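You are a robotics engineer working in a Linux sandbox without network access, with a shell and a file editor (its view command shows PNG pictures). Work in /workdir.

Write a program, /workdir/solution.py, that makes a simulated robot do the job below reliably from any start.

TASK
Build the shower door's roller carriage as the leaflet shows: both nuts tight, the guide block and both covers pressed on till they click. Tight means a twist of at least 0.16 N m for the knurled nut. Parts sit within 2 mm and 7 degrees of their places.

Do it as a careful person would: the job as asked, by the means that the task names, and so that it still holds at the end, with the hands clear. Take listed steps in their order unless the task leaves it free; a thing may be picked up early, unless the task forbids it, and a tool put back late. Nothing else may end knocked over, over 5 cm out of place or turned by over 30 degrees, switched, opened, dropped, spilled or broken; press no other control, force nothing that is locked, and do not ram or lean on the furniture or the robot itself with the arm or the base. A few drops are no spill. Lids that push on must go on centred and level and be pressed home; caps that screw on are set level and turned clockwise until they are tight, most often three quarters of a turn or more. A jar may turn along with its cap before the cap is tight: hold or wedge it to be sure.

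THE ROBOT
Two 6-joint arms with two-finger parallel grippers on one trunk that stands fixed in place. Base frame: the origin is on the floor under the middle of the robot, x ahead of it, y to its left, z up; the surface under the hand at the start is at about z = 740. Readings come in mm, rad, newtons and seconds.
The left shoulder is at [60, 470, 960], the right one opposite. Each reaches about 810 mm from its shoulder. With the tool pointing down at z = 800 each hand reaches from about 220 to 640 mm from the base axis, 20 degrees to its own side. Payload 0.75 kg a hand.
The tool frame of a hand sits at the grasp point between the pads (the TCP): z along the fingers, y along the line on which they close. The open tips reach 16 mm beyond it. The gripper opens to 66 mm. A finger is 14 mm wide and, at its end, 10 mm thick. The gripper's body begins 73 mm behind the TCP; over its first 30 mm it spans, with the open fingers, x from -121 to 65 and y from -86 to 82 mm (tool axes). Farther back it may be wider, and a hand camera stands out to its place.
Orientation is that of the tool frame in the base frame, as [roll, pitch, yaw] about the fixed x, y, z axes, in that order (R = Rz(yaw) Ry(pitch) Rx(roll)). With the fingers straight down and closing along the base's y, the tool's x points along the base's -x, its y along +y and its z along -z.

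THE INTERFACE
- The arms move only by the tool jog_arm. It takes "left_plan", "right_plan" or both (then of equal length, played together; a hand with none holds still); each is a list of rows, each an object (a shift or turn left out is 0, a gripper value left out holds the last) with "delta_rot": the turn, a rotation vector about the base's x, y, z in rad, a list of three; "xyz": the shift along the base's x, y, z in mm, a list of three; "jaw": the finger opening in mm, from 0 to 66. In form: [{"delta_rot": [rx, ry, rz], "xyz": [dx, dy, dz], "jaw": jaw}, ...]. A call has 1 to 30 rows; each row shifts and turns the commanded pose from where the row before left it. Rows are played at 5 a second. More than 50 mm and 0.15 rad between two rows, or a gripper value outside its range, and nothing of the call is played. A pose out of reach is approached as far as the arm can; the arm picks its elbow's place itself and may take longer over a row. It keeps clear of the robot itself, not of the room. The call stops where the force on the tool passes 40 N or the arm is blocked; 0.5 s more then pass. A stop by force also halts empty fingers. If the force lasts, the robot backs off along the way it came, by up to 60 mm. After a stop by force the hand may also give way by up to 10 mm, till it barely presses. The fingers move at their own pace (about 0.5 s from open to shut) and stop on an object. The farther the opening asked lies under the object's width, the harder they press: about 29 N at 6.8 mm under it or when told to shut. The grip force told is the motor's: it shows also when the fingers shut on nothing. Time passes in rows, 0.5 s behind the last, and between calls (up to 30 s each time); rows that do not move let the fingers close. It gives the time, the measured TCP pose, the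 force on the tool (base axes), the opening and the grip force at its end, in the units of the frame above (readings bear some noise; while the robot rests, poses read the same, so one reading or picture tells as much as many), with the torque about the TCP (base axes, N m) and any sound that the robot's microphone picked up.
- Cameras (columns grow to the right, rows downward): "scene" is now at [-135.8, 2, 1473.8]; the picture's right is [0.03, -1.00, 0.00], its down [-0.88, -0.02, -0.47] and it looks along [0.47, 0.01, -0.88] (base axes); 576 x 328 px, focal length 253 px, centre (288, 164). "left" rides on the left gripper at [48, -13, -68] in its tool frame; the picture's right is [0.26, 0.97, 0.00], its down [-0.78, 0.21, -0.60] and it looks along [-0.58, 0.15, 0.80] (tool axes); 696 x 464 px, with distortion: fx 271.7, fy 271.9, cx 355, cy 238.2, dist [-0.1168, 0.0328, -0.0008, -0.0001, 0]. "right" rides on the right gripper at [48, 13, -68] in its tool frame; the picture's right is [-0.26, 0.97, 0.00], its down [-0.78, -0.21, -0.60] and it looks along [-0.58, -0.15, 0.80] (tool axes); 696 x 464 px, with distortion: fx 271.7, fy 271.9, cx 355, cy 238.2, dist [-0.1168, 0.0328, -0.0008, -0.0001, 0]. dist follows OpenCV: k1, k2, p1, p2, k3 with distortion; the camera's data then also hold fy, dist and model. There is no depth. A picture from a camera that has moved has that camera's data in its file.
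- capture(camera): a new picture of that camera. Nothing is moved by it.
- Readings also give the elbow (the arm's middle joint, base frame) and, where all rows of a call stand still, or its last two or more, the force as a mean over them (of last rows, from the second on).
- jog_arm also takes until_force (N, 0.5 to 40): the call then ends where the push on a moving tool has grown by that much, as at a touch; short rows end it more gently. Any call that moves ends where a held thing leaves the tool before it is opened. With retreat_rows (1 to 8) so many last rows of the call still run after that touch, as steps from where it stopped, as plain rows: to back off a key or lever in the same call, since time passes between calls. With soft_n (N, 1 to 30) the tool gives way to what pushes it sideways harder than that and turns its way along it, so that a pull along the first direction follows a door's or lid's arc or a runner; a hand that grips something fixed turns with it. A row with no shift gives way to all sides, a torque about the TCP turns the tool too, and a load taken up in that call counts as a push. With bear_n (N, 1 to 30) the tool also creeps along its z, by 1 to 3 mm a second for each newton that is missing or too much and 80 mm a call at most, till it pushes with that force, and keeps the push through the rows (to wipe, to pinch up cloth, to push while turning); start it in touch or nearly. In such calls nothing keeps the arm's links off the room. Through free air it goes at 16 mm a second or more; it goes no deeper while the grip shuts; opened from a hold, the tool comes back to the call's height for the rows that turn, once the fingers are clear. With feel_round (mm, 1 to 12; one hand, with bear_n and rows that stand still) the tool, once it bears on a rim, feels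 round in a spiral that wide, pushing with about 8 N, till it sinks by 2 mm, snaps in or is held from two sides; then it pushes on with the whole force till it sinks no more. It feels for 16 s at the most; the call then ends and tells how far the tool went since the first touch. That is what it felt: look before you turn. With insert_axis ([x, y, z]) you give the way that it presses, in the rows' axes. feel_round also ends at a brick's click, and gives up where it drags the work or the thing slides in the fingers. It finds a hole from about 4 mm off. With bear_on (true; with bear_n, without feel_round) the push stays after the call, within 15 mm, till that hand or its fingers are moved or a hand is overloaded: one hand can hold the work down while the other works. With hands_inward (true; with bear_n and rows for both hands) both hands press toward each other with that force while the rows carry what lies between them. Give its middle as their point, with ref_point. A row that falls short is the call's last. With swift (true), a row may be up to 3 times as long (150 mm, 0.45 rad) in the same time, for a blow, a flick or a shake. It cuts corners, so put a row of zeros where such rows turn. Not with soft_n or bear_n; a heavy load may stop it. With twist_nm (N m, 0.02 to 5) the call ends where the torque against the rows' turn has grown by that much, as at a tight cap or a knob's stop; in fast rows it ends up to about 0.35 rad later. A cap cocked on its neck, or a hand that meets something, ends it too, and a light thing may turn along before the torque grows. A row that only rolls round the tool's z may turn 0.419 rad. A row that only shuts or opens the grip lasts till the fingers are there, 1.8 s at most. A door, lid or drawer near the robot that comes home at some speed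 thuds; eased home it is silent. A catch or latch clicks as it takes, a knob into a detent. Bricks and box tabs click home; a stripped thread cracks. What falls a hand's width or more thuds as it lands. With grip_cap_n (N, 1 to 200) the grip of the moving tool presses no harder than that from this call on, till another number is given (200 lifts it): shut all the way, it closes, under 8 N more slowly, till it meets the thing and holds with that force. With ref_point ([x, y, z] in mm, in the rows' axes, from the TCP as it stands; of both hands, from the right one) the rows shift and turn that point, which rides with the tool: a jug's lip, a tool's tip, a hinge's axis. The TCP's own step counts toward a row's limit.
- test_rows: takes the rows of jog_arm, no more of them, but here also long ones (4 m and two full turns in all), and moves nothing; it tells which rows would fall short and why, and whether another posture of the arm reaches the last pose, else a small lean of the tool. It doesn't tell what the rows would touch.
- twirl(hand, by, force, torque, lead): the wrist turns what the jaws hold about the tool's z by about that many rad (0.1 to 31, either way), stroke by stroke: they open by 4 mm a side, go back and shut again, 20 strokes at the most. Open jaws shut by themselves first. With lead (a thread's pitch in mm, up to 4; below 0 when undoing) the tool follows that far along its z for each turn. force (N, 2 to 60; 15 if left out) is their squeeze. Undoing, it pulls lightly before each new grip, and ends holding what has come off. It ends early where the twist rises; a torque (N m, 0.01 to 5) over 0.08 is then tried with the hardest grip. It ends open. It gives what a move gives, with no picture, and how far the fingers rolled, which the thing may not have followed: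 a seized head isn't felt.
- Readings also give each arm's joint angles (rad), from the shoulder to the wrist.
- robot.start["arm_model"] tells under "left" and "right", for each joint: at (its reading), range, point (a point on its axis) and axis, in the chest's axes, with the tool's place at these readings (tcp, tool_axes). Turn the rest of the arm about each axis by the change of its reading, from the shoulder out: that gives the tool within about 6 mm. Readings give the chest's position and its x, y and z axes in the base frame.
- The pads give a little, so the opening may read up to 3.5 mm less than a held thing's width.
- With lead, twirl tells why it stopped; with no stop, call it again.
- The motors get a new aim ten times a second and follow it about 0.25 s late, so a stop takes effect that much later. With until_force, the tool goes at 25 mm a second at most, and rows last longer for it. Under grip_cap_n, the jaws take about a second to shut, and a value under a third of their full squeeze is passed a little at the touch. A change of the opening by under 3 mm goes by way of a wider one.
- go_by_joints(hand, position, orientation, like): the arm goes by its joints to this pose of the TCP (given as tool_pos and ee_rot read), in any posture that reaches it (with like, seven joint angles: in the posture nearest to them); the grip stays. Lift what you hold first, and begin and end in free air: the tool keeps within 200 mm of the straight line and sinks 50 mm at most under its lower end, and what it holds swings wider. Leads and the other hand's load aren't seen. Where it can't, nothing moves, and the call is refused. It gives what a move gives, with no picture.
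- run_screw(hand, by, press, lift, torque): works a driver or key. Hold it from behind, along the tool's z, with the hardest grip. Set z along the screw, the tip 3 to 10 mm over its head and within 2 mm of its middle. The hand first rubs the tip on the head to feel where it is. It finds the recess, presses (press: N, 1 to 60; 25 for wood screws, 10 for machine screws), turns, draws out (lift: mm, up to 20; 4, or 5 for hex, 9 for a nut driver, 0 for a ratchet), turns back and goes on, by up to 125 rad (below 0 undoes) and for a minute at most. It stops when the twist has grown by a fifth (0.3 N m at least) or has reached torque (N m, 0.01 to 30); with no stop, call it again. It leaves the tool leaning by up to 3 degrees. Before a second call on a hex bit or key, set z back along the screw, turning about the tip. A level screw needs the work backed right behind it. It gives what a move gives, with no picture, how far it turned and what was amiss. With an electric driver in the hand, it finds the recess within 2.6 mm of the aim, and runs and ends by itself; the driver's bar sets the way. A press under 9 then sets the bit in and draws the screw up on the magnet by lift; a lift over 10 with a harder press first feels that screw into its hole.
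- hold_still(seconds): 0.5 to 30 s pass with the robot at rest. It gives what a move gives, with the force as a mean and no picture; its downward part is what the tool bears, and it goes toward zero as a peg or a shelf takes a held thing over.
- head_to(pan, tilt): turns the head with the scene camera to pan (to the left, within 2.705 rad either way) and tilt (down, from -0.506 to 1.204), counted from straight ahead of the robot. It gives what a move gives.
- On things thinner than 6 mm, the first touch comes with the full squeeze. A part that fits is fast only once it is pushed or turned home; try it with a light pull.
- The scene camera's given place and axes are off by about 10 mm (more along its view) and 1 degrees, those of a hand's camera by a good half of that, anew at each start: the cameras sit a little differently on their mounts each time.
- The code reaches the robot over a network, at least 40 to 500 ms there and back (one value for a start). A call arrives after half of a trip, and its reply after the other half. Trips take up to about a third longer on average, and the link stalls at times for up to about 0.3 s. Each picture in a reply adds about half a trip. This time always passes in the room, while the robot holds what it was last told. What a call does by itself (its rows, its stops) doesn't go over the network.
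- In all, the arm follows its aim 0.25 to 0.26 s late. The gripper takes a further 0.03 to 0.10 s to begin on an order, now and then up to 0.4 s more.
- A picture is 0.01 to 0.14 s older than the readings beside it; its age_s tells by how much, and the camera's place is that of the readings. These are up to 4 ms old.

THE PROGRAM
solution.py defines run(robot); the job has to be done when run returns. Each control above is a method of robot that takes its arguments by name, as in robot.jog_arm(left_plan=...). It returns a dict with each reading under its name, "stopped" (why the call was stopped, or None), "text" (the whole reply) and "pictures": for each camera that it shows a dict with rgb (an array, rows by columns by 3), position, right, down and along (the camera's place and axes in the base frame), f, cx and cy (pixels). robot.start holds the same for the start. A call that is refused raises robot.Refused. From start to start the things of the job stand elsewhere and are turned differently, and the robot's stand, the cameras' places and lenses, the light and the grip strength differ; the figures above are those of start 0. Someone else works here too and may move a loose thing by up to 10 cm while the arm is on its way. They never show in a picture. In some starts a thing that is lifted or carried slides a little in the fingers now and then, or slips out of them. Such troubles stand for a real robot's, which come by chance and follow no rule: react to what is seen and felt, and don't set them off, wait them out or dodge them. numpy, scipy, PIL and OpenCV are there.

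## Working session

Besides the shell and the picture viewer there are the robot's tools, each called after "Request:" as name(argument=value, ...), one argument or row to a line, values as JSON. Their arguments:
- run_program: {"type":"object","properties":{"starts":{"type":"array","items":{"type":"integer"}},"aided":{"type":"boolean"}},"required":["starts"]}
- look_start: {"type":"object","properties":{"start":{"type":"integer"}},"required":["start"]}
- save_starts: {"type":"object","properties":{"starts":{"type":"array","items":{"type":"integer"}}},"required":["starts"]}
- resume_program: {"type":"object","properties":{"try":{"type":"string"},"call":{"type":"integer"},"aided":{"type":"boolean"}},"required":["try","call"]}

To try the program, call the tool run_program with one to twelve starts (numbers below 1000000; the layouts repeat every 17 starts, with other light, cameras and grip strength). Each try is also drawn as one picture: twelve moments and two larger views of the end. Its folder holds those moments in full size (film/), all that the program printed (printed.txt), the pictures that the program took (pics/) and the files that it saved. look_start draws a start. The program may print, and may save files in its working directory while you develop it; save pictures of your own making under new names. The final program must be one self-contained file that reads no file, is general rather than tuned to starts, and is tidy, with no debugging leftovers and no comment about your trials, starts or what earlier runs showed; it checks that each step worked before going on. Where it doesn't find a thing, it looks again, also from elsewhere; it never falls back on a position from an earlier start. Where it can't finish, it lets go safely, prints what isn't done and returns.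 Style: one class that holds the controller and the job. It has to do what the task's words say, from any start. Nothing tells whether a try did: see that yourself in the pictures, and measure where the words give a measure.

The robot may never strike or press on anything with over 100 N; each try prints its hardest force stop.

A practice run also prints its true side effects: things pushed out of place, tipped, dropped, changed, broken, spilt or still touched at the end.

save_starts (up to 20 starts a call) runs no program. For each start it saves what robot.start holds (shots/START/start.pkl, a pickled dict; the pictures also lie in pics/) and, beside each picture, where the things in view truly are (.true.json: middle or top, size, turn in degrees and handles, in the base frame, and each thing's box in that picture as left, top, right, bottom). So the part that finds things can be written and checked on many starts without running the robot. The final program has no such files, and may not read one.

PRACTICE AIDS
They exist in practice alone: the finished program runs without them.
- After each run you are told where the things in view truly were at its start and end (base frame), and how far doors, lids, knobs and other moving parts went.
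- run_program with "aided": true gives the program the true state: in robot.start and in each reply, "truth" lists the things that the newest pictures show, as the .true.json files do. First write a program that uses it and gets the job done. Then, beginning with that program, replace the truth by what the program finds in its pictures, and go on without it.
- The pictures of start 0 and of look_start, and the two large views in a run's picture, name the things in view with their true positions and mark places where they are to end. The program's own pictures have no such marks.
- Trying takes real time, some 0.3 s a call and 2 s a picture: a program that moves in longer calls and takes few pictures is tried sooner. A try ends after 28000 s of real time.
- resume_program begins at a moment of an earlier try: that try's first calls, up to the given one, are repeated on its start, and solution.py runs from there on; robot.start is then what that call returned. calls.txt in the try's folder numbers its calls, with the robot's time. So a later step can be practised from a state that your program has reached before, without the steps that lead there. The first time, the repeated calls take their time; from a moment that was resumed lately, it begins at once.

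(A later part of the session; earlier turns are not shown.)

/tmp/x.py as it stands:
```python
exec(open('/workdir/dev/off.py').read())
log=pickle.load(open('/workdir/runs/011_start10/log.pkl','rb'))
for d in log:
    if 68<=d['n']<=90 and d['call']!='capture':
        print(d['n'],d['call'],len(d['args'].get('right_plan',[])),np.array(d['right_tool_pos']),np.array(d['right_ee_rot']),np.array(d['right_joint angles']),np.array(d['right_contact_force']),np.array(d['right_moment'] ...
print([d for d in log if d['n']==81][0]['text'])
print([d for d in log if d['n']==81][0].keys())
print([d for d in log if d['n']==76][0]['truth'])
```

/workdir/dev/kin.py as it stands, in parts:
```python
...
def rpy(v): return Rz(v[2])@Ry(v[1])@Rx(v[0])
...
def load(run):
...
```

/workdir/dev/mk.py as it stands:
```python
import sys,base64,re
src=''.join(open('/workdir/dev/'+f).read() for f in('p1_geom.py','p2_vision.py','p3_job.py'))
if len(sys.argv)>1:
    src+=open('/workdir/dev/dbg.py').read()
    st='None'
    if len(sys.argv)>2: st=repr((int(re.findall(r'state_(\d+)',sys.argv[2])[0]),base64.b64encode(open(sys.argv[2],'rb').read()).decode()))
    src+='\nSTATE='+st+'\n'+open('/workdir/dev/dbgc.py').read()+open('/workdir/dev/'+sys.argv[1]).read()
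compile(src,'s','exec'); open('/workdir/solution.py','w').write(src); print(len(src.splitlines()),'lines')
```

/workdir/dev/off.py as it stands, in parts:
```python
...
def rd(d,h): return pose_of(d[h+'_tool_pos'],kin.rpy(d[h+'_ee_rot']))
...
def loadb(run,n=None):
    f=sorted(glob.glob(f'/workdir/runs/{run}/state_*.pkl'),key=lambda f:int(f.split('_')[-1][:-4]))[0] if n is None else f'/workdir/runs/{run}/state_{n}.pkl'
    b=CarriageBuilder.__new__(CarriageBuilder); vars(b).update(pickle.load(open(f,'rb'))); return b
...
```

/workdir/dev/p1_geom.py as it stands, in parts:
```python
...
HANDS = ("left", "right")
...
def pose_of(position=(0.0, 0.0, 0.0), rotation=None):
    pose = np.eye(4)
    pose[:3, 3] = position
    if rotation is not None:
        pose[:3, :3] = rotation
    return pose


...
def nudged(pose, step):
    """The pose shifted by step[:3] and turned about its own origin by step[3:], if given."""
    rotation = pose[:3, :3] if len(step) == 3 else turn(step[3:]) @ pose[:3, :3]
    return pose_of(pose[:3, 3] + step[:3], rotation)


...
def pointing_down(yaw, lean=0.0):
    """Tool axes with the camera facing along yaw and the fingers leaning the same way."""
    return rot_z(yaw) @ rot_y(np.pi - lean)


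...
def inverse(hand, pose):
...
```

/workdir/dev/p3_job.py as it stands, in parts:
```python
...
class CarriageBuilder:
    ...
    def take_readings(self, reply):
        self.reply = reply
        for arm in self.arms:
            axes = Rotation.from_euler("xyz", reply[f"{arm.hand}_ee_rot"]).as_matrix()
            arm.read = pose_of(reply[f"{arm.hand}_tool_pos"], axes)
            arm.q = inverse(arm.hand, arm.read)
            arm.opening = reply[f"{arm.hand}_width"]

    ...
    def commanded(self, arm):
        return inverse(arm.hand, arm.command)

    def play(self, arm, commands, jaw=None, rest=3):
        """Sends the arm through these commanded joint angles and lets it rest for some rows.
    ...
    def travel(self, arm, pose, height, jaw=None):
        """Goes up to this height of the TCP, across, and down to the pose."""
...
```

```bash
cd /workdir/dev; echo $PYTHONPATH; sed -i '2i import sys; sys.path.insert(0,"/workdir/dev")' off.py; export OMP_NUM_THREADS=1; python3 /tmp/x.py
```

```text
69 jog_arm 11 [243.5  28.8 794.2] [-3.13  0.04 -3.12] [ 1.23  0.82  0.    1.19 -0.04  1.13  1.23] [0.9 1.3 4.3] [-0.29  0.1  -0.03] [145.4, -224.4, 1121.5]
70 jog_arm 4 [242.1  26.5 792.7] [-3.12  0.03 -3.12] [ 1.23  0.82  0.    1.19 -0.04  1.14  1.23] [ 3.5  9.9 -4.7] [ 0.19 -0.16  0.04] [145.4, -224.4, 1121.5]
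71 jog_arm 4 [241.3  27.6 794.6] [-3.12  0.03 -3.12] [ 1.23  0.82  0.    1.19 -0.03  1.14  1.23] [ 1.3  0.3 -5.8] [-0.05 -0.07 -0.01] [145.4, -224.4, 1121.5]
72 jog_arm 4 [243.6  31.3 798.2] [-3.13  0.03 -3.12] [ 1.23  0.82  0.    1.18 -0.04  1.14  1.22] [ 4.5  8.  -4.7] [-0.11  0.08  0.01] [144.5, -222.5, 1122.6]
73 jog_arm 4 [243.2  29.8 797.7] [-3.14  0.04 -3.12] [ 1.23  0.81  0.    1.19 -0.04  1.13  1.23] [ 5.7 18.3 -4.7] [-0.22  0.12 -0.03] [145.4, -225.0, 1121.8]
74 jog_arm 4 [243.3  28.8 798. ] [-3.13  0.04 -3.12] [ 1.23  0.81  0.    1.19 -0.04  1.14  1.23] [-2.8 -9.   1.2] [ 0.12  0.01 -0.06] [145.4, -225.0, 1121.8]
75 jog_arm 4 [242.6  28.4 797.8] [-3.13  0.03 -3.12] [ 1.23  0.81  0.    1.19 -0.04  1.14  1.23] [ -3.4 -11.9   2. ] [ 0.27 -0.13  0.  ] [145.4, -225.0, 1121.8]
76 jog_arm 7 [243.3  31.1 789.2] [-3.13  0.04 -3.12] [ 1.23  0.83  0.    1.19 -0.04  1.12  1.23] [ -4.4 -12.5   3.7] [-0.32  0.11  0.03] [152.8, -222.4, 1118.1]
77 jog_arm 6 [243.6  31.6 788.8] [-3.14  0.04 -3.12] [ 1.23  0.83  0.    1.19 -0.04  1.11  1.23] [ 1.3  7.1 10.1] [-0.32  0.04 -0.02] [152.8, -222.4, 1118.1]
78 jog_arm 8 [244.2  32.7 788.6] [ 3.14  0.04 -3.12] [ 1.23  0.83  0.    1.19 -0.04  1.11  1.22] [-0.8  2.2 19.5] [-0.56  0.23 -0.06] [152.8, -222.4, 1118.1]
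79 jog_arm 4 [244.2  32.8 788.6] [ 3.14  0.04 -3.12] [ 1.23  0.83  0.    1.19 -0.04  1.1   1.22] [ 2.1  7.7 20.4] [-0.01  0.06 -0.01] [145.7, -222.0, 1117.1]
80 jog_arm 4 [244.   32.4 788.5] [ 3.14  0.04 -3.12] [ 1.23  0.83  0.    1.19 -0.04  1.1   1.23] [ 1.8  3.8 27.7] [-0.03  0.06  0.02] [145.7, -222.0, 1117.1]
81 jog_arm 4 [243.9  32.4 788.4] [ 3.14  0.04 -3.12] [ 1.23  0.83  0.    1.19 -0.04  1.1   1.23] [ 1.1  4.4 27.6] [-0.01  0.03 -0.03] [145.7, -222.0, 1117.1]
82 jog_arm 4 [243.8  32.3 788.4] [ 3.14  0.04 -3.12] [ 1.23  0.83  0.    1.19 -0.04  1.1   1.23] [ 1.5  3.9 28.3] [ 0.02  0.06 -0.03] [145.7, -222.0, 1117.1]
83 jog_arm 4 [243.7  32.3 788.4] [ 3.14  0.04 -3.12] [ 1.23  0.83  0.    1.19 -0.04  1.1   1.23] [ 1.2  1.9 27.4] [ 0.01  0.04 -0.01] [145.7, -222.0, 1117.1]
84 jog_arm 4 [243.4  32.3 788.5] [ 3.14  0.04 -3.12] [ 1.23  0.83  0.    1.19 -0.04  1.1   1.23] [ 1.4  2.4 27.8] [-0.01  0.05 -0.04] [145.7, -222.0, 1117.1]
85 jog_arm 5 [243.3  32.2 788.4] [ 3.14  0.04 -3.12] [ 1.23  0.83  0.    1.19 -0.04  1.1   1.23] [ 1.3  2.4 27.4] [0.01 0.06 0.  ] [145.7, -222.0, 1117.1]
86 jog_arm 6 [255.   61.4 825.9] [ 3.05  0.07 -3.12] [ 1.23  0.82  0.    1.08 -0.04  1.13  1.22] [-0.7 -0.4 -6.6] [ 0.3  -0.06  0.  ] [148.5, -224.8, 1121.2]
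87 jog_arm 3 [255.9  62.  827.8] [ 3.05  0.08 -3.12] [ 1.23  0.82  0.    1.08 -0.04  1.13  1.22] [-0.4 -2.  -6.1] [ 0.28 -0.02  0.  ] [144.4, -223.6, 1126.4]
88 jog_arm 11 [265.1  88.4 948.9] [ 2.94  0.12 -3.13] [ 1.23  0.75  0.    0.8  -0.04  1.35  1.21] [ 1.9  7.7 -3. ] [ 0.15 -0.03 -0.02] [143.5, -236.9, 1139.9]
90 jog_arm 18 [396.5 -41.9 847.1] [ 3.04  0.06 -2.16] [ 0.87  0.75  0.    1.13  0.11  1.21 -0.16] [-1.7 -2.2  2.7] [-0.23  0.12  0.01] [220.7, -279.8, 1136.7]
clock: 168.8
left_tool_pos: [336.7, 424.8, 1009.6]
left_ee_rot: [3.119, 0.016, -3.131]
left_contact_force: [2.0, 0.1, -0.1]
left_moment: [0.0, 0.02, -0.02]
left_width: 66.1
left_grip_force: 0.1
left_joint angles: [0.18, -0.25, 0.0, 2.009, -0.024, 1.374, 0.195]
left_elbow: [46.2, 472.5, 1265.4]
right_tool_pos: [243.9, 32.4, 788.4]
right_ee_rot: [3.138, 0.037, -3.121]
right_contact_force: [1.1, 4.4, 27.6]
right_moment: [-0.01, 0.03, -0.03]
right_width: 21.1
right_grip_force: 29.3
right_joint angles: [1.232, 0.829, 0.0, 1.19, -0.037, 1.105, 1.227]
right_elbow: [145.7, -222.0, 1117.1]
right hand out of reach, approached as far as the arm can: row 1 (row 1: the arm would meet the robot's body; short by 14.0 mm and 0.035 rad)
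right joints allow a turn about the tool's z of: [0.524, 0.0]
chest position: [-0.2, 0.1, 960.1]
chest axes: [[1.0, 0.0, 0.0002], [0.0, 1.0, 0.0], [-0.0002, 0.0, 1.0]]
head pan, tilt: [0.023, 0.97]
dict_keys(['stopped', 'text', 'clock', 'left_tool_pos', 'left_ee_rot', 'left_contact_force', 'left_moment', 'left_width', 'left_grip_force', 'left_joint angles', 'left_elbow', 'right_tool_pos', 'right_ee_rot', 'right_contact_force', 'right_moment', 'right_width', 'right_grip_force', 'right_joint angles', 'right_elbow', 'right hand out of reach, approached as far as the arm can', "right joints allow a turn about the tool's z of", 'chest position', 'chest axes', 'head pan, tilt', 'truth', 'n', 'call', 'args', 'tag'])
[{'name': 'carriage plate', 'centre': [256.0, 27.0, 768.0], 'size': [170.0, 58.0, 56.0], 'yaw': -93.0, 'tilt': 0, 'foot_top_z': [740.0, 796.0]}, {'name': 'spacer ring', 'centre': [181.0, 140.0, 745.0], 'size': [19.0, 19.0, 10.0], 'yaw': -16.0, 'tilt': 0, 'foot_top_z': [740.0, 750.0]}, {'name': 'ball bearing', 'centre': [375.0, 271.0, 747.0], 'size': [29.0, 29.0, 14.0], 'yaw': 97.0, 'tilt': 0, 'foot_top_z': [740.0, 754.0]}, {'name': 'grooved wheel', 'centre': [467.0, 292.0, 749.0], 'size': [56.0, 55.0, 18.0], 'yaw': 96.0, 'tilt': 0, 'foot_top_z': [740.0, 758.0]}, {'name': 'spacer ring', 'centre': [380.0, -74.0, 745.0], 'size': [19.0, 19.0, 10.0], 'yaw': 86.0, 'tilt': 0, 'foot_top_z': [740.0, 750.0]}, {'name': 'ball bearing', 'centre': [404.0, -128.0, 747.0], 'size': [29.0, 29.0, 14.0], 'yaw': -154.0, 'tilt': 0, 'foot_top_z': [740.0, 754.0]}, {'name': 'grooved wheel', 'centre': [379.0, 130.0, 749.0], 'size': [56.0, 55.0, 18.0], 'yaw': 27.0, 'tilt': 0, 'foot_top_z': [740.0, 758.0]}, {'name': 'knurled nut', 'centre': [467.0, -76.0, 747.0], 'size': [27.0, 27.0, 14.0], 'yaw':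 38.0, 'tilt': 0, 'foot_top_z': [740.0, 754.0]}, {'name': 'axle cover', 'centre': [449.0, -11.0, 750.0], 'size': [35.0, 35.0, 21.0], 'yaw': 7.0, 'tilt': 0, 'foot_top_z': [740.0, 761.0]}, {'name': 'knurled nut', 'centre': [390.0, 17.0, 747.0], 'size': [27.0, 27.0, 14.0], 'yaw': -147.0, 'tilt': 0, 'foot_top_z': [740.0, 754.0]}, {'name': 'axle cover', 'centre': [463.0, -212.0, 750.0], 'size': [35.0, 35.0, 21.0], 'yaw': 82.0, 'tilt': 0, 'foot_top_z': [740.0, 761.0]}, {'name': 'guide block', 'centre': [240.0, 31.0, 775.0], 'size': [22.0, 22.0, 26.0], 'yaw': -94.0, 'tilt': 1, 'foot_top_z': [762.0, 788.0]}, {'name': 'leaflet', 'centre': [669.0, -22.0, 873.0], 'size': [420.0, 193.0, 265.0], 'yaw': -79.0, 'tilt': 0, 'foot_top_z': [740.0, 1005.0]}]
```

```bash
cd /workdir/dev; export OMP_NUM_THREADS=1; cat > /tmp/x.py <<'E'
exec(open('/workdir/dev/off.py').read())
np.set_printoptions(precision=1,suppress=True,linewidth=220,formatter={'float':lambda x:'%6.1f'%x})
log=pickle.load(open('/workdir/runs/011_start10/log.pkl','rb'))
b=loadb('009_start10',53)
cmd={a.hand:a.command for a in b.arms}; qs={a.hand:a.q for a in b.arms}
for d in log:
    if d['call']=='go_by_joints':
        h=d['args']['hand']; cmd[h]=pose_of(d['args']['position'],kin.rpy(d['args']['orientation'])); print(d['n'],'anchor',h)
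    if d['call']!='jog_arm': continue
    for h in HANDS:
        if h+'_plan' in d['args']:
            u0=inverse(h,cmd[h])
            for r in d['args'][h+'_plan']: cmd[h]=nudged(cmd[h],np.r_[r.get('xyz',[0,0,0]),r.get('delta_rot',[0,0,0])])
            u=inverse(h,cmd[h]); q=inverse(h,rd(d,h))
            if (h=='right' and d['n']<81) or h=='left': print(d['n'],h[0],'%2d'%len(d['args'][h+'_plan']),'du',(u-u0)*1e3,'dq',(q-qs[h])*1e3,'gap',(u-q)*1e3)
            qs[h]=q
E
python3 /tmp/x.py
```

```text
54 l 18 du [1002.0 -786.3  669.5    6.0  122.8 1532.4] dq [ 994.5 -805.6  673.7    7.6  121.6 1519.3] gap [   5.1  -26.1  -12.7   -0.2    2.4    5.5]
55 r 14 du [ 834.2  727.9 -156.9  -11.8 -515.7  292.6] dq [ 826.7  708.9 -158.8  -12.1 -513.9  294.9] gap [   3.9    2.4   -6.6    2.4   -2.8   -2.7]
57 r  6 du [   0.7   40.5    8.3    5.4  -49.5   15.4] dq [  -0.2   43.1    6.3    8.5  -51.3    1.6] gap [   4.9   -0.1   -4.5   -0.7   -1.0   11.0]
58 r  7 du [  -0.0   41.0    2.6   -4.9  -44.9   -3.7] dq [   0.1   41.6    2.0   -2.3  -50.7    4.4] gap [   4.7   -0.7   -3.8   -3.2    4.7    2.9]
60 r  4 du [   1.5  -39.0    2.1   -2.6   13.1    0.0] dq [   4.4    0.6   -0.1   -6.4   11.5    4.0] gap [   1.8  -40.3   -1.6    0.6    6.3   -1.1]
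61 r  4 du [  -6.9   -2.7    2.2    6.3   -9.4   -0.0] dq [  -2.9   -3.0    5.4    4.7   -7.3   -3.3] gap [  -2.1  -40.1   -4.9    2.1    4.2    2.2]
62 r  4 du [  -0.0   -0.0  -14.0    0.0    0.0   -0.0] dq [  -0.0   -1.6   -9.1    1.2    2.6    1.0] gap [  -2.1  -38.5   -9.8    0.9    1.6    1.2]
63 r  4 du [   0.0   35.3    9.6   -4.4   -0.0    0.0] dq [  -0.6    0.1    2.3   -2.1   -0.6    0.9] gap [  -1.4   -3.3   -2.5   -1.3    2.2    0.3]
64 r  4 du [   4.1    1.3    3.4    0.0   -0.0    0.0] dq [  -0.5    0.8    4.3    1.0   -1.0   -1.2] gap [   3.2   -2.8   -3.3   -2.4    3.2    1.5]
65 r  3 du [   0.0    0.0    0.0   -0.0    0.0    0.0] dq [   0.7    1.2    0.1   -2.1    0.5    2.2] gap [   2.5   -3.9   -3.4   -0.3    2.7   -0.7]
66 r  7 du [   0.8 -109.6  -21.9   -0.0   88.4    0.0] dq [   1.2  -69.6  -11.5   -0.8   82.0    1.6] gap [   2.1  -44.0  -13.9    0.5    9.2   -2.3]
67 r 12 du [ 174.1  348.0 -755.7    6.3  449.9  719.4] dq [ 173.3  305.6 -751.1    6.2  450.9  715.2] gap [   2.9   -1.6  -18.5    0.6    8.2    1.8]
69 r 11 du [  52.8   41.9  108.0  -26.0 -153.4   70.6] dq [  53.0   46.1   91.9  -26.9 -143.9   71.6] gap [   2.7   -5.8   -2.4    1.5   -1.3    0.8]
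70 r  4 du [   0.0  -40.6    1.7    6.6   13.3    0.0] dq [  -0.5   -0.4    6.3    4.6    3.2   -0.3] gap [   3.2  -46.0   -6.9    3.5    8.8    1.2]
71 r  4 du [   0.0   -4.3  -12.6   -0.0    0.0    0.0] dq [   0.6   -1.7   -3.8    4.3    3.8    0.6] gap [   2.5  -48.6  -15.7   -0.8    5.0    0.6]
72 r  4 du [   0.0   -2.8    0.0   -5.4   -9.8    0.0] dq [  -0.4   -0.1  -12.9   -4.0   -0.1   -1.1] gap [   3.0  -51.3   -2.7   -2.3   -4.7    1.6]
73 r  4 du [   0.0   -2.7   11.1   -1.8   -3.9    0.0] dq [   0.1   -7.2   15.9   -1.1  -12.2    0.9] gap [   2.9  -46.9   -7.4   -3.0    3.6    0.8]
74 r  4 du [   0.0   41.9  -11.2   -0.0   13.1    0.0] dq [   0.2   -0.7    0.3   -2.9    4.7   -0.6] gap [   2.7   -4.3  -18.9   -0.1   12.1    1.3]
75 r  4 du [   0.0    4.3   -3.4   -0.0    2.9    0.0] dq [   0.3    0.9   -1.1    2.0    4.1    1.5] gap [   2.3   -0.9  -21.2   -2.1   10.8   -0.1]
76 r  7 du [   0.0   18.4    0.0   -0.0  -35.1    0.0] dq [   0.2   19.0   -5.5    0.3  -20.7    0.6] gap [   2.1   -1.4  -15.7   -2.4   -3.5   -0.7]
77 r  6 du [  -6.0    1.7   19.5   -0.0   -2.0    0.0] dq [   0.6    0.6    0.5   -2.4   -4.0   -2.3] gap [  -4.5   -0.3    3.3   -0.0   -1.5    1.6]
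78 r  8 du [   0.0   15.8    2.3   -0.0  -18.1   -0.0] dq [  -0.8   -1.1    3.0    1.0  -10.3   -0.1] gap [  -3.7   16.7    2.5   -1.0   -9.3    1.7]
79 r  4 du [   3.0   14.2    6.3    7.7   14.8   -1.8] dq [  -0.9   -0.5    0.9    2.9   -1.6   -1.2] gap [   0.2   31.3    7.9    3.9    7.1    1.1]
80 r  4 du [   0.0   21.2    7.1    2.5   -0.1    0.0] dq [   0.4    0.0    0.3   -0.8    1.7    4.8] gap [  -0.2   52.6   14.7    7.3    5.3   -3.6]
128 l 12 du [-387.7  685.3  -28.2   -0.0 -604.9  179.2] dq [-384.5  660.8  -34.4   -0.1 -603.2  180.5] gap [   1.8   -1.6   -6.5   -0.0    0.7    4.1]
130 l  6 du [   8.2   39.2  -11.9   -5.5  -44.6   -0.0] dq [   4.4   38.5   -1.8   -4.9  -46.7   -0.8] gap [   5.6   -0.9  -16.6   -0.7    2.8    4.9]
131 l  7 du [  -6.0   37.9   -0.0    6.6  -37.5   -0.0] dq [   2.5   37.1   -3.2    1.1  -33.0    9.2] gap [  -2.8   -0.0  -13.5    4.8   -1.7   -4.3]
133 l  4 du [  -2.8   -0.0   13.3   -0.0   -1.9   -6.8] dq [  -2.5    2.3    1.3    3.0   -1.5   -8.9] gap [  -3.2   -2.3   -1.4    1.8   -2.1   -2.2]
134 l  4 du [  -0.6  -37.6    2.9   -0.0    0.0   -0.0] dq [  -1.7   -1.2    0.3    4.6    1.0   -7.2] gap [  -2.0  -38.8    1.1   -2.8   -3.0    5.0]
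135 l  3 du [   0.0   -0.0    0.0   -0.0    0.0    0.0] dq [  -1.1   -4.2    6.4    1.9   -6.3    2.3] gap [  -0.9  -34.5   -5.3   -4.7    3.2    2.7]
136 l  7 du [   9.5  -82.1  -19.5   -6.6   95.3    7.6] dq [   4.7  -77.7  -14.5   -6.1   96.2    5.1] gap [   3.8  -38.9  -10.3   -5.2    2.4    5.3]
139 l 18 du [-474.9  106.9 -316.9   10.6  255.7 -1516.3] dq [-468.2   69.7 -309.4    4.3  253.8 -1507.4] gap [  -2.9   -1.8  -17.9    1.1    4.3   -3.6]
141 l  8 du [ -72.1   29.7   30.5   30.1  -66.0  -86.3] dq [ -69.4   29.1   14.6   26.3  -59.7  -79.7] gap [  -5.5   -1.2   -2.0    4.9   -2.0  -10.2]
142 l  4 du [  -3.9  -39.2   -0.0   -0.0   14.7   -6.1] dq [  -4.0   -0.6    3.0    0.7    6.9   -6.5] gap [  -5.4  -39.8   -5.0    4.2    5.8   -9.7]
143 l  4 du [  -0.0    0.0  -11.5    0.0   -0.0    0.0] dq [  -3.5    0.6   -3.3    4.4    5.1   -7.9] gap [  -1.9  -40.3  -13.2   -0.2    0.7   -1.8]
144 l  4 du [   6.6   -1.5    0.0   -4.3   -9.3    9.2] dq [   0.6   -1.3   -1.1   -1.1   -0.7    1.4] gap [   4.1  -40.6  -12.1   -3.4   -7.9    5.9]
145 l  4 du [   2.3   -0.0   10.1   -1.9   -4.7    5.7] dq [   3.2   -0.6    1.3   -4.2  -10.0    7.6] gap [   3.2  -39.9   -3.3   -1.1   -2.6    3.9]
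146 l  4 du [  -6.4   -0.0   -0.0    6.3   14.1    0.0] dq [  -1.3   -1.7    0.1    3.3   10.5    1.9] gap [  -2.0  -38.2   -3.4    1.9    1.0    2.0]
147 l  7 du [   0.0   59.2    7.9    0.0  -37.0    0.0] dq [  -0.1   21.1    7.5    1.5  -32.8    3.6] gap [  -1.9   -0.2   -3.0    0.4   -3.1   -1.6]
148 l 10 du [   5.2   42.7    8.7    0.0  -51.4  -15.8] dq [   1.4   33.8    8.3   -4.6  -42.8   -7.6] gap [   1.8    8.7   -2.6    5.0  -11.7   -9.8]
149 l  6 du [  -6.0    8.4    0.0    3.4   -9.5    0.0] dq [  -3.2   21.0    0.7    9.5  -15.2  -11.3] gap [  -0.9   -3.9   -3.3   -1.1   -6.0    1.5]
150 l  6 du [   6.0   19.3    3.0   -5.9  -21.2    7.1] dq [   3.0   16.0    4.5   -6.3  -25.9    6.2] gap [   2.1   -0.6   -4.8   -0.7   -1.3    2.4]
151 l  4 du [  -3.0   13.3    6.7   -1.0   13.5   -3.8] dq [  -0.3    5.8   -0.1   -0.1    1.4   -0.4] gap [  -0.7    6.9    2.0   -1.5   10.9   -1.0]
152 l  5 du [   0.0   -0.0    0.0    0.0    0.0    0.0] dq [   0.0   -0.2    2.2    0.1   -2.0   -0.1] gap [  -0.7    7.1   -0.2   -1.6   12.9   -0.8]
153 l  4 du [   0.3  -29.4   -9.3    2.4  -10.9   -2.0] dq [   0.1    0.8   -2.5   -1.6    4.6    1.2] gap [  -0.4  -23.2   -7.1    2.4   -2.7   -4.0]
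154 l  3 du [   0.0    0.0    0.0   -0.0    0.0    0.0] dq [   0.0   -0.4   -0.0   -0.0    0.5    0.0] gap [  -0.4  -22.7   -7.1    2.4   -3.1   -4.0]
155 l 10 du [  -7.0 -157.8  -49.1   -9.1  187.8    0.0] dq [  -3.9 -141.0  -44.0  -11.9  181.2    1.8] gap [  -3.6  -39.5  -12.1    5.2    3.5   -5.9]
158 l 19 du [ 693.4  150.3    5.0  -29.9 -121.7 1605.1] dq [ 683.6  106.2   -3.9  -22.8 -108.8 1589.2] gap [   6.3    4.7   -3.2   -1.9   -9.4   10.0]
160 l  6 du [   3.2   38.4    5.8    0.0  -45.2    5.7] dq [   3.9   45.5    6.6   -2.5  -52.4   16.5] gap [   5.6   -2.5   -3.9    0.5   -2.2   -0.7]
161 l  4 du [   1.1  -40.8  -12.0    5.8   14.8   -6.9] dq [   3.9   -1.1   -6.4    5.0   10.6   -3.0] gap [   2.7  -42.2   -9.5    1.3    2.0   -4.7]
162 l  4 du [  -6.0   -4.3    9.9   -0.0   -9.4   -0.0] dq [  -0.3   -1.0   -0.2   -0.2   -0.7   -6.2] gap [  -3.0  -45.4    0.5    1.5   -6.8    1.5]
163 l  8 du [  -1.0   86.6    4.1   -0.0  -48.5    0.0] dq [  -3.0   45.9    3.7    3.8  -48.7    0.6] gap [  -1.1   -4.8    1.0   -2.3   -6.6    1.0]
165 l  4 du [   5.5  -38.9    2.5   -5.0   -2.9   -0.0] dq [   2.6   -3.4   10.5   -5.2  -12.1    0.8] gap [   1.7  -40.3   -7.0   -2.2    2.6    0.1]
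166 l  4 du [  -4.2    0.0  -13.9    0.0   11.6    0.0] dq [   0.5   -1.5   -2.8   -0.2    8.3    0.8] gap [  -3.0  -38.8  -18.1   -2.0    5.9   -0.6]
167 l  4 du [  -2.1   32.5   -4.3    0.0    0.0   -0.0] dq [  -4.2    0.1  -13.5   -0.2    5.4   -3.0] gap [  -0.9   -6.4   -8.9   -1.8    0.5    2.4]
168 l  4 du [   6.3    1.2   13.2    0.0   -9.1    0.0] dq [   2.0    0.0   10.4    0.2  -12.3   -1.4] gap [   3.4   -5.2   -6.0   -2.1    3.7    3.8]
169 l  4 du [   0.0    1.2   -9.5   -0.0    9.3    5.6] dq [  -0.7    0.1   -0.1   -0.0    5.0    3.4] gap [   4.1   -4.1  -15.3   -2.0    8.0    5.9]
170 l  3 du [   0.0    0.0   -0.0   -0.0   -0.0   -0.0] dq [   1.3   -0.1   -0.7   -2.6    0.7    4.0] gap [   2.8   -3.9  -14.6    0.6    7.2    1.9]
171 l  7 du [  -5.1 -105.1   -6.1    6.1   70.9   -0.0] dq [  -0.3  -67.7   -9.8    7.6   81.5    2.5] gap [  -1.9  -41.3  -10.9   -0.8   -3.3   -0.5]
173 l 18 du [-585.7  -67.2   10.8   -3.4   95.2 -1485.5] dq [-280.1 -137.1   86.5   -3.8   38.8 -721.4] gap [-307.6   28.6  -86.6   -0.5   53.1 -764.7]
```

```bash
cd /workdir/dev; cat > e4.py <<'E'
def main(b):
    np.set_printoptions(formatter={'float':lambda x:'%6.1f'%x})
    arm=b.arms[1]
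    b.travel(arm,pose_of((400,-150,830),pointing_down(.7)),860,30)
    def show(l): print(l.ljust(10),'%.1f'%b.reply['clock'],'q',(arm.q-q0)*1e3,'gap',(b.commanded(arm)-arm.q)*1e3)
    q0=arm.q.copy()
    def still(n,how):
        for i in range(n):
            if how=='hold': b.take_readings(b.robot.hold_still(seconds=.5))
            elif how=='long': b.take_readings(b.robot.hold_still(seconds=3))
            else: b.play(arm,[b.commanded(arm)],rest=0)
            show(how)
    show('start'); still(3,'hold'); still(3,'jog'); still(2,'long')
    for j,steps in ((4,(20,-4,-4,-4,-4,-4,-4,-4)),(2,(20,-4,-4,-4,-4,-4,-4,-4)),(3,(20,-3,-3,-3,-3,-3,-3))):
        for s in steps:
            u=b.commanded(arm); u[j]+=s*1e-3; b.play(arm,[u],rest=0); show('j%d %+d'%(j+1,s)); still(2,'jog')
        still(1,'long')
E
python3 mk.py e4.py ../runs/009_start10/state_53.pkl
```

```text
1248 lines
```

Request:
resume_program(
  try="009_start10",
  call=53,
)

```text
start 10: the program ran to its end; ended at 214 s after 82 calls; force stops 0; side effects: none; picture: runs/012_start10/film.png
truly, at the start (base frame, mm): carriage plate middle [256.0, 27.0, 768.0], turned -93.0 degrees; ball bearing middle [375.0, 271.0, 747.0], turned 97.0 degrees; grooved wheel middle [467.0, 292.0, 749.0], turned 96.0 degrees; spacer ring middle [380.0, -74.0, 745.0], turned 86.0 degrees; ball bearing middle [404.0, -128.0, 747.0], turned -154.0 degrees; grooved wheel middle [379.0, 130.0, 749.0], turned 27.0 degrees; knurled nut middle [467.0, -76.0, 747.0], turned 38.0 degrees; axle cover middle [449.0, -11.0, 750.0], turned 7.0 degrees; knurled nut middle [390.0, 17.0, 747.0], turned -147.0 degrees; axle cover middle [463.0, -212.0, 750.0], turned 82.0 degrees; guide block middle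 [277.0, -128.0, 753.0], turned -62.0 degrees; leaflet middle [669.0, -22.0, 873.0], turned -79.0 degrees
truly, at the end (base frame, mm): carriage plate middle [256.0, 27.0, 768.0], turned -93.0 degrees; spacer ring middle [181.0, 140.0, 745.0], turned -16.0 degrees; ball bearing middle [375.0, 271.0, 747.0], turned 97.0 degrees; grooved wheel middle [467.0, 292.0, 749.0], turned 96.0 degrees; spacer ring middle [380.0, -74.0, 745.0], turned 86.0 degrees; ball bearing middle [404.0, -128.0, 747.0], turned -154.0 degrees; grooved wheel middle [379.0, 130.0, 749.0], turned 27.0 degrees; knurled nut middle [467.0, -76.0, 747.0], turned 38.0 degrees; axle cover middle [449.0, -11.0, 750.0], turned 7.0 degrees; knurled nut middle [390.0, 17.0, 747.0], turned -147.0 degrees; axle cover middle [463.0, -212.0, 750.0], turned 82.0 degrees; guide block middle [277.0, -128.0, 753.0], turned -62.0 degrees; leaflet middle [669.0, -22.0, 873.0], turned -79.0 degrees
  0.8  -15.2   -7.3   -2.1   -2.4    2.3]
j4 +20     192.1 q [   5.9   13.0    1.8   14.1  -20.4   -1.1] gap [   0.6  -15.0   -7.7    6.1   -0.6    1.2]
jog        193.0 q [   6.2   13.6    1.2   14.1  -20.4   -0.8] gap [   0.3  -15.5   -7.0    6.1   -0.7    0.9]
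jog        193.9 q [   6.3   13.3    1.5   14.1  -20.5   -0.6] gap [   0.1  -15.3   -7.4    6.1   -0.6    0.8]
j4 -3      194.8 q [   6.3   13.5    1.6   14.1  -20.8   -0.6] gap [   0.1  -15.5   -7.4    3.1   -0.3    0.8]
jog        195.8 q [   6.5   13.7    1.3   14.1  -20.6   -0.5] gap [  -0.0  -15.7   -7.1    3.1   -0.5    0.6]
jog        196.7 q [   6.5   13.9    1.3   14.1  -20.8   -0.5] gap [  -0.0  -15.9   -7.1    3.1   -0.2    0.6]
j4 -3      197.7 q [   5.8   14.1    0.9   16.4  -20.6   -2.4] gap [   0.7  -16.1   -6.7   -2.3   -0.5    2.5]
jog        198.5 q [   5.7   14.2    0.4   16.4  -20.2   -2.6] gap [   0.8  -16.1   -6.3   -2.3   -0.9    2.7]
jog        199.4 q [   5.7   14.2    0.4   16.4  -20.2   -2.6] gap [   0.8  -16.1   -6.3   -2.3   -0.9    2.7]
j4 -3      200.3 q [   5.5   14.4    0.1   16.4  -20.0   -2.7] gap [   1.0  -16.4   -5.9   -5.3   -1.1    2.8]
jog        201.2 q [   5.5   14.4    0.1   16.4  -20.0   -2.7] gap [   1.0  -16.4   -5.9   -5.3   -1.1    2.8]
jog        202.2 q [   5.2   14.5    0.1   16.4  -20.2   -3.0] gap [   1.3  -16.5   -5.9   -5.3   -0.8    3.1]
j4 -3      203.1 q [   6.1   14.7   -0.6   10.6  -19.9   -1.0] gap [   0.3  -16.7   -5.3   -2.4   -1.2    1.1]
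jog        203.9 q [   6.1   14.7   -0.6   10.6  -19.9   -1.0] gap [   0.3  -16.7   -5.3   -2.4   -1.2    1.1]
jog        204.8 q [   6.0   14.7   -1.0   10.6  -19.5   -1.2] gap [   0.5  -16.7   -4.8   -2.4   -1.6    1.3]
j4 -3      205.8 q [   6.2   15.3   -1.6    5.9  -19.5   -0.5] gap [   0.3  -17.3   -4.2   -0.7   -1.6    0.6]
jog        206.7 q [   6.2   15.5   -2.4    5.9  -19.0   -0.5] gap [   0.3  -17.5   -3.4   -0.7   -2.1    0.6]
jog        207.5 q [   6.2   15.7   -3.2    5.9  -18.4   -0.5] gap [   0.3  -17.7   -2.6   -0.7   -2.7    0.6]
j4 -3      208.4 q [   6.4   15.9   -3.6    5.9  -18.2   -0.4] gap [   0.1  -17.9   -2.2   -3.7   -2.9    0.5]
jog        209.3 q [   6.2   15.2   -2.7    5.9  -20.4   -0.6] gap [   0.3  -17.2   -3.1   -3.8   -0.7    0.7]
jog        210.2 q [   6.2   15.5   -3.5    5.9  -19.8   -0.6] gap [   0.3  -17.5   -2.3   -3.8   -1.3    0.7]
long       213.9 q [   5.7   15.5   -3.9    5.9  -19.4   -1.0] gap [   0.7  -17.5   -1.9   -3.8   -1.7    1.1]
calls 135 cpu 0
```

```bash
cd /workdir; head -70 runs/012_start10/printed.txt
```

```text
start      126.7 q [   0.0    0.0    0.0    0.0    0.0    0.0] gap [   6.5   -2.0    2.2    0.1  -13.1    0.1]
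hold       127.8 q [   0.0    0.3    0.1   -0.0   -0.5    0.0] gap [   6.5   -2.3    2.0    0.2  -12.6    0.1]
hold       129.0 q [   0.1    0.5    0.7   -0.0   -1.2    0.2] gap [   6.3   -2.5    1.5    0.2  -11.9   -0.1]
hold       130.2 q [   0.3    1.2    0.5   -0.0   -1.7    0.3] gap [   6.2   -3.2    1.6    0.2  -11.4   -0.2]
jog        131.1 q [   0.3    1.5    0.7   -0.0   -2.2    0.4] gap [   6.2   -3.5    1.5    0.2  -10.9   -0.2]
jog        132.0 q [   0.4    1.5    1.1   -0.0   -2.6    0.5] gap [   6.0   -3.5    1.0    0.2  -10.5   -0.4]
jog        132.9 q [   0.4    1.9    1.3   -0.0   -3.1    0.5] gap [   6.0   -3.9    0.9    0.2  -10.0   -0.4]
long       136.6 q [   0.1    2.7    2.1   -0.1   -3.8    0.3] gap [   6.3   -4.7    0.0    0.2   -9.3   -0.2]
long       140.3 q [   0.3    3.3    2.9   -0.1   -5.2    0.4] gap [   6.2   -5.3   -0.7    0.2   -7.9   -0.3]
j5 +20     141.4 q [   1.1    4.3    4.3   -0.5    3.3   -2.7] gap [   5.3   -6.3   -2.1    0.7    3.6    2.8]
jog        142.3 q [   1.8    4.6    4.4   -0.6    8.0   -2.0] gap [   4.7   -6.6   -2.2    0.8   -1.1    2.2]
jog        143.2 q [   1.9    4.5    4.9   -0.7    7.6   -2.9] gap [   4.5   -6.5   -2.7    0.8   -0.6    3.0]
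j5 -4      144.1 q [   2.4    4.5    5.3   -0.7    7.1   -2.4] gap [   4.1   -6.5   -3.1    0.8   -4.2    2.5]
jog        145.0 q [   2.5    4.8    5.0   -0.7    7.1   -2.3] gap [   3.9   -6.8   -2.9    0.8   -4.2    2.4]
jog        145.9 q [   2.7    4.8    5.5   -0.7    6.7   -2.1] gap [   3.8   -6.8   -3.3    0.8   -3.7    2.2]
j5 -4      146.8 q [   4.1    5.6    4.4   -5.2    3.8    0.6] gap [   2.4   -7.6   -2.2    5.3   -4.9   -0.5]
jog        147.8 q [   4.2    5.8    4.9   -5.2    3.2    0.8] gap [   2.2   -7.8   -2.7    5.3   -4.3   -0.7]
jog        148.6 q [   4.2    5.9    5.0   -5.2    2.9    0.8] gap [   2.2   -7.9   -2.8    5.3   -4.0   -0.7]
j5 -4      149.6 q [   4.8    6.4    4.1   -0.5    2.5    1.0] gap [   1.7   -8.4   -1.9    0.6   -7.6   -0.9]
jog        150.5 q [   4.1    6.2    4.8    1.8    1.0   -1.9] gap [   2.4   -8.2   -2.6   -1.7   -6.1    2.0]
jog        151.4 q [   4.1    6.8    4.1    1.8    1.1   -1.9] gap [   2.4   -8.8   -1.9   -1.7   -6.2    2.0]
j5 -4      152.3 q [   4.1    6.8    4.0    1.9   -0.8   -1.9] gap [   2.4   -8.8   -1.8   -1.7   -8.3    2.0]
jog        153.2 q [   4.1    7.0    4.0    1.9   -1.0   -1.9] gap [   2.4   -9.0   -1.9   -1.7   -8.1    2.0]
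jog        154.1 q [   4.1    7.2    4.1    1.9   -1.3   -1.9] gap [   2.4   -9.2   -1.9   -1.7   -7.8    2.0]
j5 -4      155.0 q [   3.8    6.8    5.1    2.1  -10.9   -3.1] gap [   2.6   -8.8   -2.9   -2.0   -2.2    3.2]
jog        155.9 q [   3.8    7.6    4.5    2.1  -11.0   -3.0] gap [   2.6   -9.6   -2.3   -2.0   -2.1    3.2]
jog        156.8 q [   3.8    7.5    5.3    2.1  -11.8   -3.0] gap [   2.6   -9.5   -3.2   -2.0   -1.2    3.1]
j5 -4      157.7 q [   3.8    7.7    5.4    2.1  -12.1   -3.0] gap [   2.6   -9.7   -3.2   -2.0   -5.0    3.1]
jog        158.6 q [   3.8    8.1    4.7    2.1  -11.8   -3.0] gap [   2.6  -10.1   -2.5   -2.0   -5.3    3.1]
jog        159.5 q [   4.0    8.3    4.3    2.1  -11.6   -2.9] gap [   2.5  -10.3   -2.1   -2.0   -5.5    3.0]
j5 -4      160.4 q [   3.9    8.5    3.9    2.1  -11.4   -3.0] gap [   2.6  -10.5   -1.7   -2.0   -9.7    3.1]
jog        161.3 q [   3.9    8.9    3.2    2.1  -11.1   -3.0] gap [   2.6  -10.9   -1.0   -2.0  -10.0    3.1]
jog        162.2 q [   3.8    8.2    4.5    2.2  -13.7   -3.0] gap [   2.6  -10.2   -2.4   -2.0   -7.4    3.2]
long       165.9 q [   4.0    9.4    1.9    2.2  -12.3   -2.9] gap [   2.5  -11.4    0.3   -2.0   -8.8    3.0]
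j3 +20     166.8 q [   4.0   10.1   16.9    1.6  -15.0   -2.6] gap [   2.5  -12.1    5.2   -1.5   -6.1    2.7]
jog        167.7 q [   4.0   10.7   17.3    1.5  -14.0   -2.5] gap [   2.5  -12.7    4.9   -1.4   -7.1    2.6]
jog        168.6 q [   4.5   10.9   17.8    1.5  -14.7   -2.1] gap [   2.0  -12.9    4.3   -1.4   -6.4    2.2]
j3 -4      169.5 q [   4.5   11.1   17.9    1.5  -14.9   -2.1] gap [   2.0  -13.1    0.3   -1.4   -6.2    2.2]
jog        170.4 q [   4.5   11.5   17.2    1.5  -14.6   -2.1] gap [   2.0  -13.5    1.0   -1.4   -6.5    2.2]
jog        171.3 q [   4.6   11.7   16.8    1.6  -14.4   -1.9] gap [   1.8  -13.6    1.4   -1.4   -6.7    2.0]
j3 -4      172.2 q [   4.4   11.8   17.3    1.7  -20.0   -1.1] gap [   2.0  -13.8   -3.1   -1.6   -1.1    1.2]
jog        173.1 q [   4.3   11.7   17.7    1.7  -20.4   -1.3] gap [   2.2  -13.7   -3.5   -1.6   -0.7    1.4]
jog        174.0 q [   4.4   11.7   18.2    1.7  -20.8   -1.1] gap [   2.0  -13.7   -4.0   -1.6   -0.2    1.2]
j3 -4      174.9 q [   4.4   12.1   17.4    1.7  -20.5   -1.1] gap [   2.0  -14.1   -7.3   -1.6   -0.6    1.2]
jog        175.8 q [   4.4   12.3   16.6    1.7  -19.9   -1.1] gap [   2.0  -14.3   -6.5   -1.6   -1.2    1.2]
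jog        176.7 q [   4.4   12.6   15.8    1.7  -19.4   -1.1] gap [   2.0  -14.6   -5.7   -1.6   -1.7    1.2]
j3 -4      177.6 q [   4.4   12.8   15.0    1.7  -18.8   -1.1] gap [   2.0  -14.8   -8.9   -1.6   -2.3    1.2]
jog        178.5 q [   4.6   13.2   13.9    1.7  -18.0   -1.0] gap [   1.9  -15.2   -7.7   -1.6   -3.1    1.1]
jog        179.4 q [   4.6   10.9   16.4    1.8  -20.3   -2.0] gap [   1.9  -12.9  -10.3   -1.6   -0.7    2.1]
j3 -4      180.3 q [   4.5   12.7   10.3    1.9  -18.0   -2.2] gap [   2.0  -14.7   -8.1   -1.7   -3.1    2.3]
jog        181.2 q [   4.4   12.2   10.8    2.0  -20.0   -1.2] gap [   2.0  -14.2   -8.7   -1.8   -1.1    1.3]
jog        182.1 q [   4.4   12.4   10.0    2.0  -19.4   -1.2] gap [   2.0  -14.4   -7.9   -1.8   -1.6    1.4]
j3 -4      183.0 q [   4.7   12.5    7.1    2.1  -20.6   -1.0] gap [   1.7  -14.5   -8.9   -2.0   -0.5    1.1]
jog        183.9 q [   4.7   13.1    5.6    2.1  -19.7   -1.0] gap [   1.7  -15.1   -7.4   -2.0   -1.4    1.1]
jog        184.8 q [   4.9   13.6    4.4    2.1  -18.9   -0.9] gap [   1.6  -15.6   -6.2   -2.0   -2.2    1.0]
j3 -4      185.7 q [   4.8   13.4    4.3    2.2  -19.7   -3.0] gap [   1.7  -15.4  -10.1   -2.0   -1.4    3.1]
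jog        186.6 q [   5.1   13.2    4.2    2.2  -19.4   -2.7] gap [   1.4  -15.2  -10.1   -2.0   -1.6    2.8]
jog        187.5 q [   5.2   13.5    3.0    2.2  -18.4   -2.6] gap [   1.2  -15.5   -8.8   -2.0   -2.6    2.7]
long       191.2 q [   5.7   13.2    1.4    2.3  -18.7   -2.2] gap [   0.8  -15.2   -7.3   -2.1   -2.4    2.3]
j4 +20     192.1 q [   5.9   13.0    1.8   14.1  -20.4   -1.1] gap [   0.6  -15.0   -7.7    6.1   -0.6    1.2]
jog        193.0 q [   6.2   13.6    1.2   14.1  -20.4   -0.8] gap [   0.3  -15.5   -7.0    6.1   -0.7    0.9]
jog        193.9 q [   6.3   13.3    1.5   14.1  -20.5   -0.6] gap [   0.1  -15.3   -7.4    6.1   -0.6    0.8]
j4 -3      194.8 q [   6.3   13.5    1.6   14.1  -20.8   -0.6] gap [   0.1  -15.5   -7.4    3.1   -0.3    0.8]
jog        195.8 q [   6.5   13.7    1.3   14.1  -20.6   -0.5] gap [  -0.0  -15.7   -7.1    3.1   -0.5    0.6]
jog        196.7 q [   6.5   13.9    1.3   14.1  -20.8   -0.5] gap [  -0.0  -15.9   -7.1    3.1   -0.2    0.6]
j4 -3      197.7 q [   5.8   14.1    0.9   16.4  -20.6   -2.4] gap [   0.7  -16.1   -6.7   -2.3   -0.5    2.5]
jog        198.5 q [   5.7   14.2    0.4   16.4  -20.2   -2.6] gap [   0.8  -16.1   -6.3   -2.3   -0.9    2.7]
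jog        199.4 q [   5.7   14.2    0.4   16.4  -20.2   -2.6] gap [   0.8  -16.1   -6.3   -2.3   -0.9    2.7]
j4 -3      200.3 q [   5.5   14.4    0.1   16.4  -20.0   -2.7] gap [   1.0  -16.4   -5.9   -5.3   -1.1    2.8]
jog        201.2 q [   5.5   14.4    0.1   16.4  -20.0   -2.7] gap [   1.0  -16.4   -5.9   -5.3   -1.1    2.8]
```

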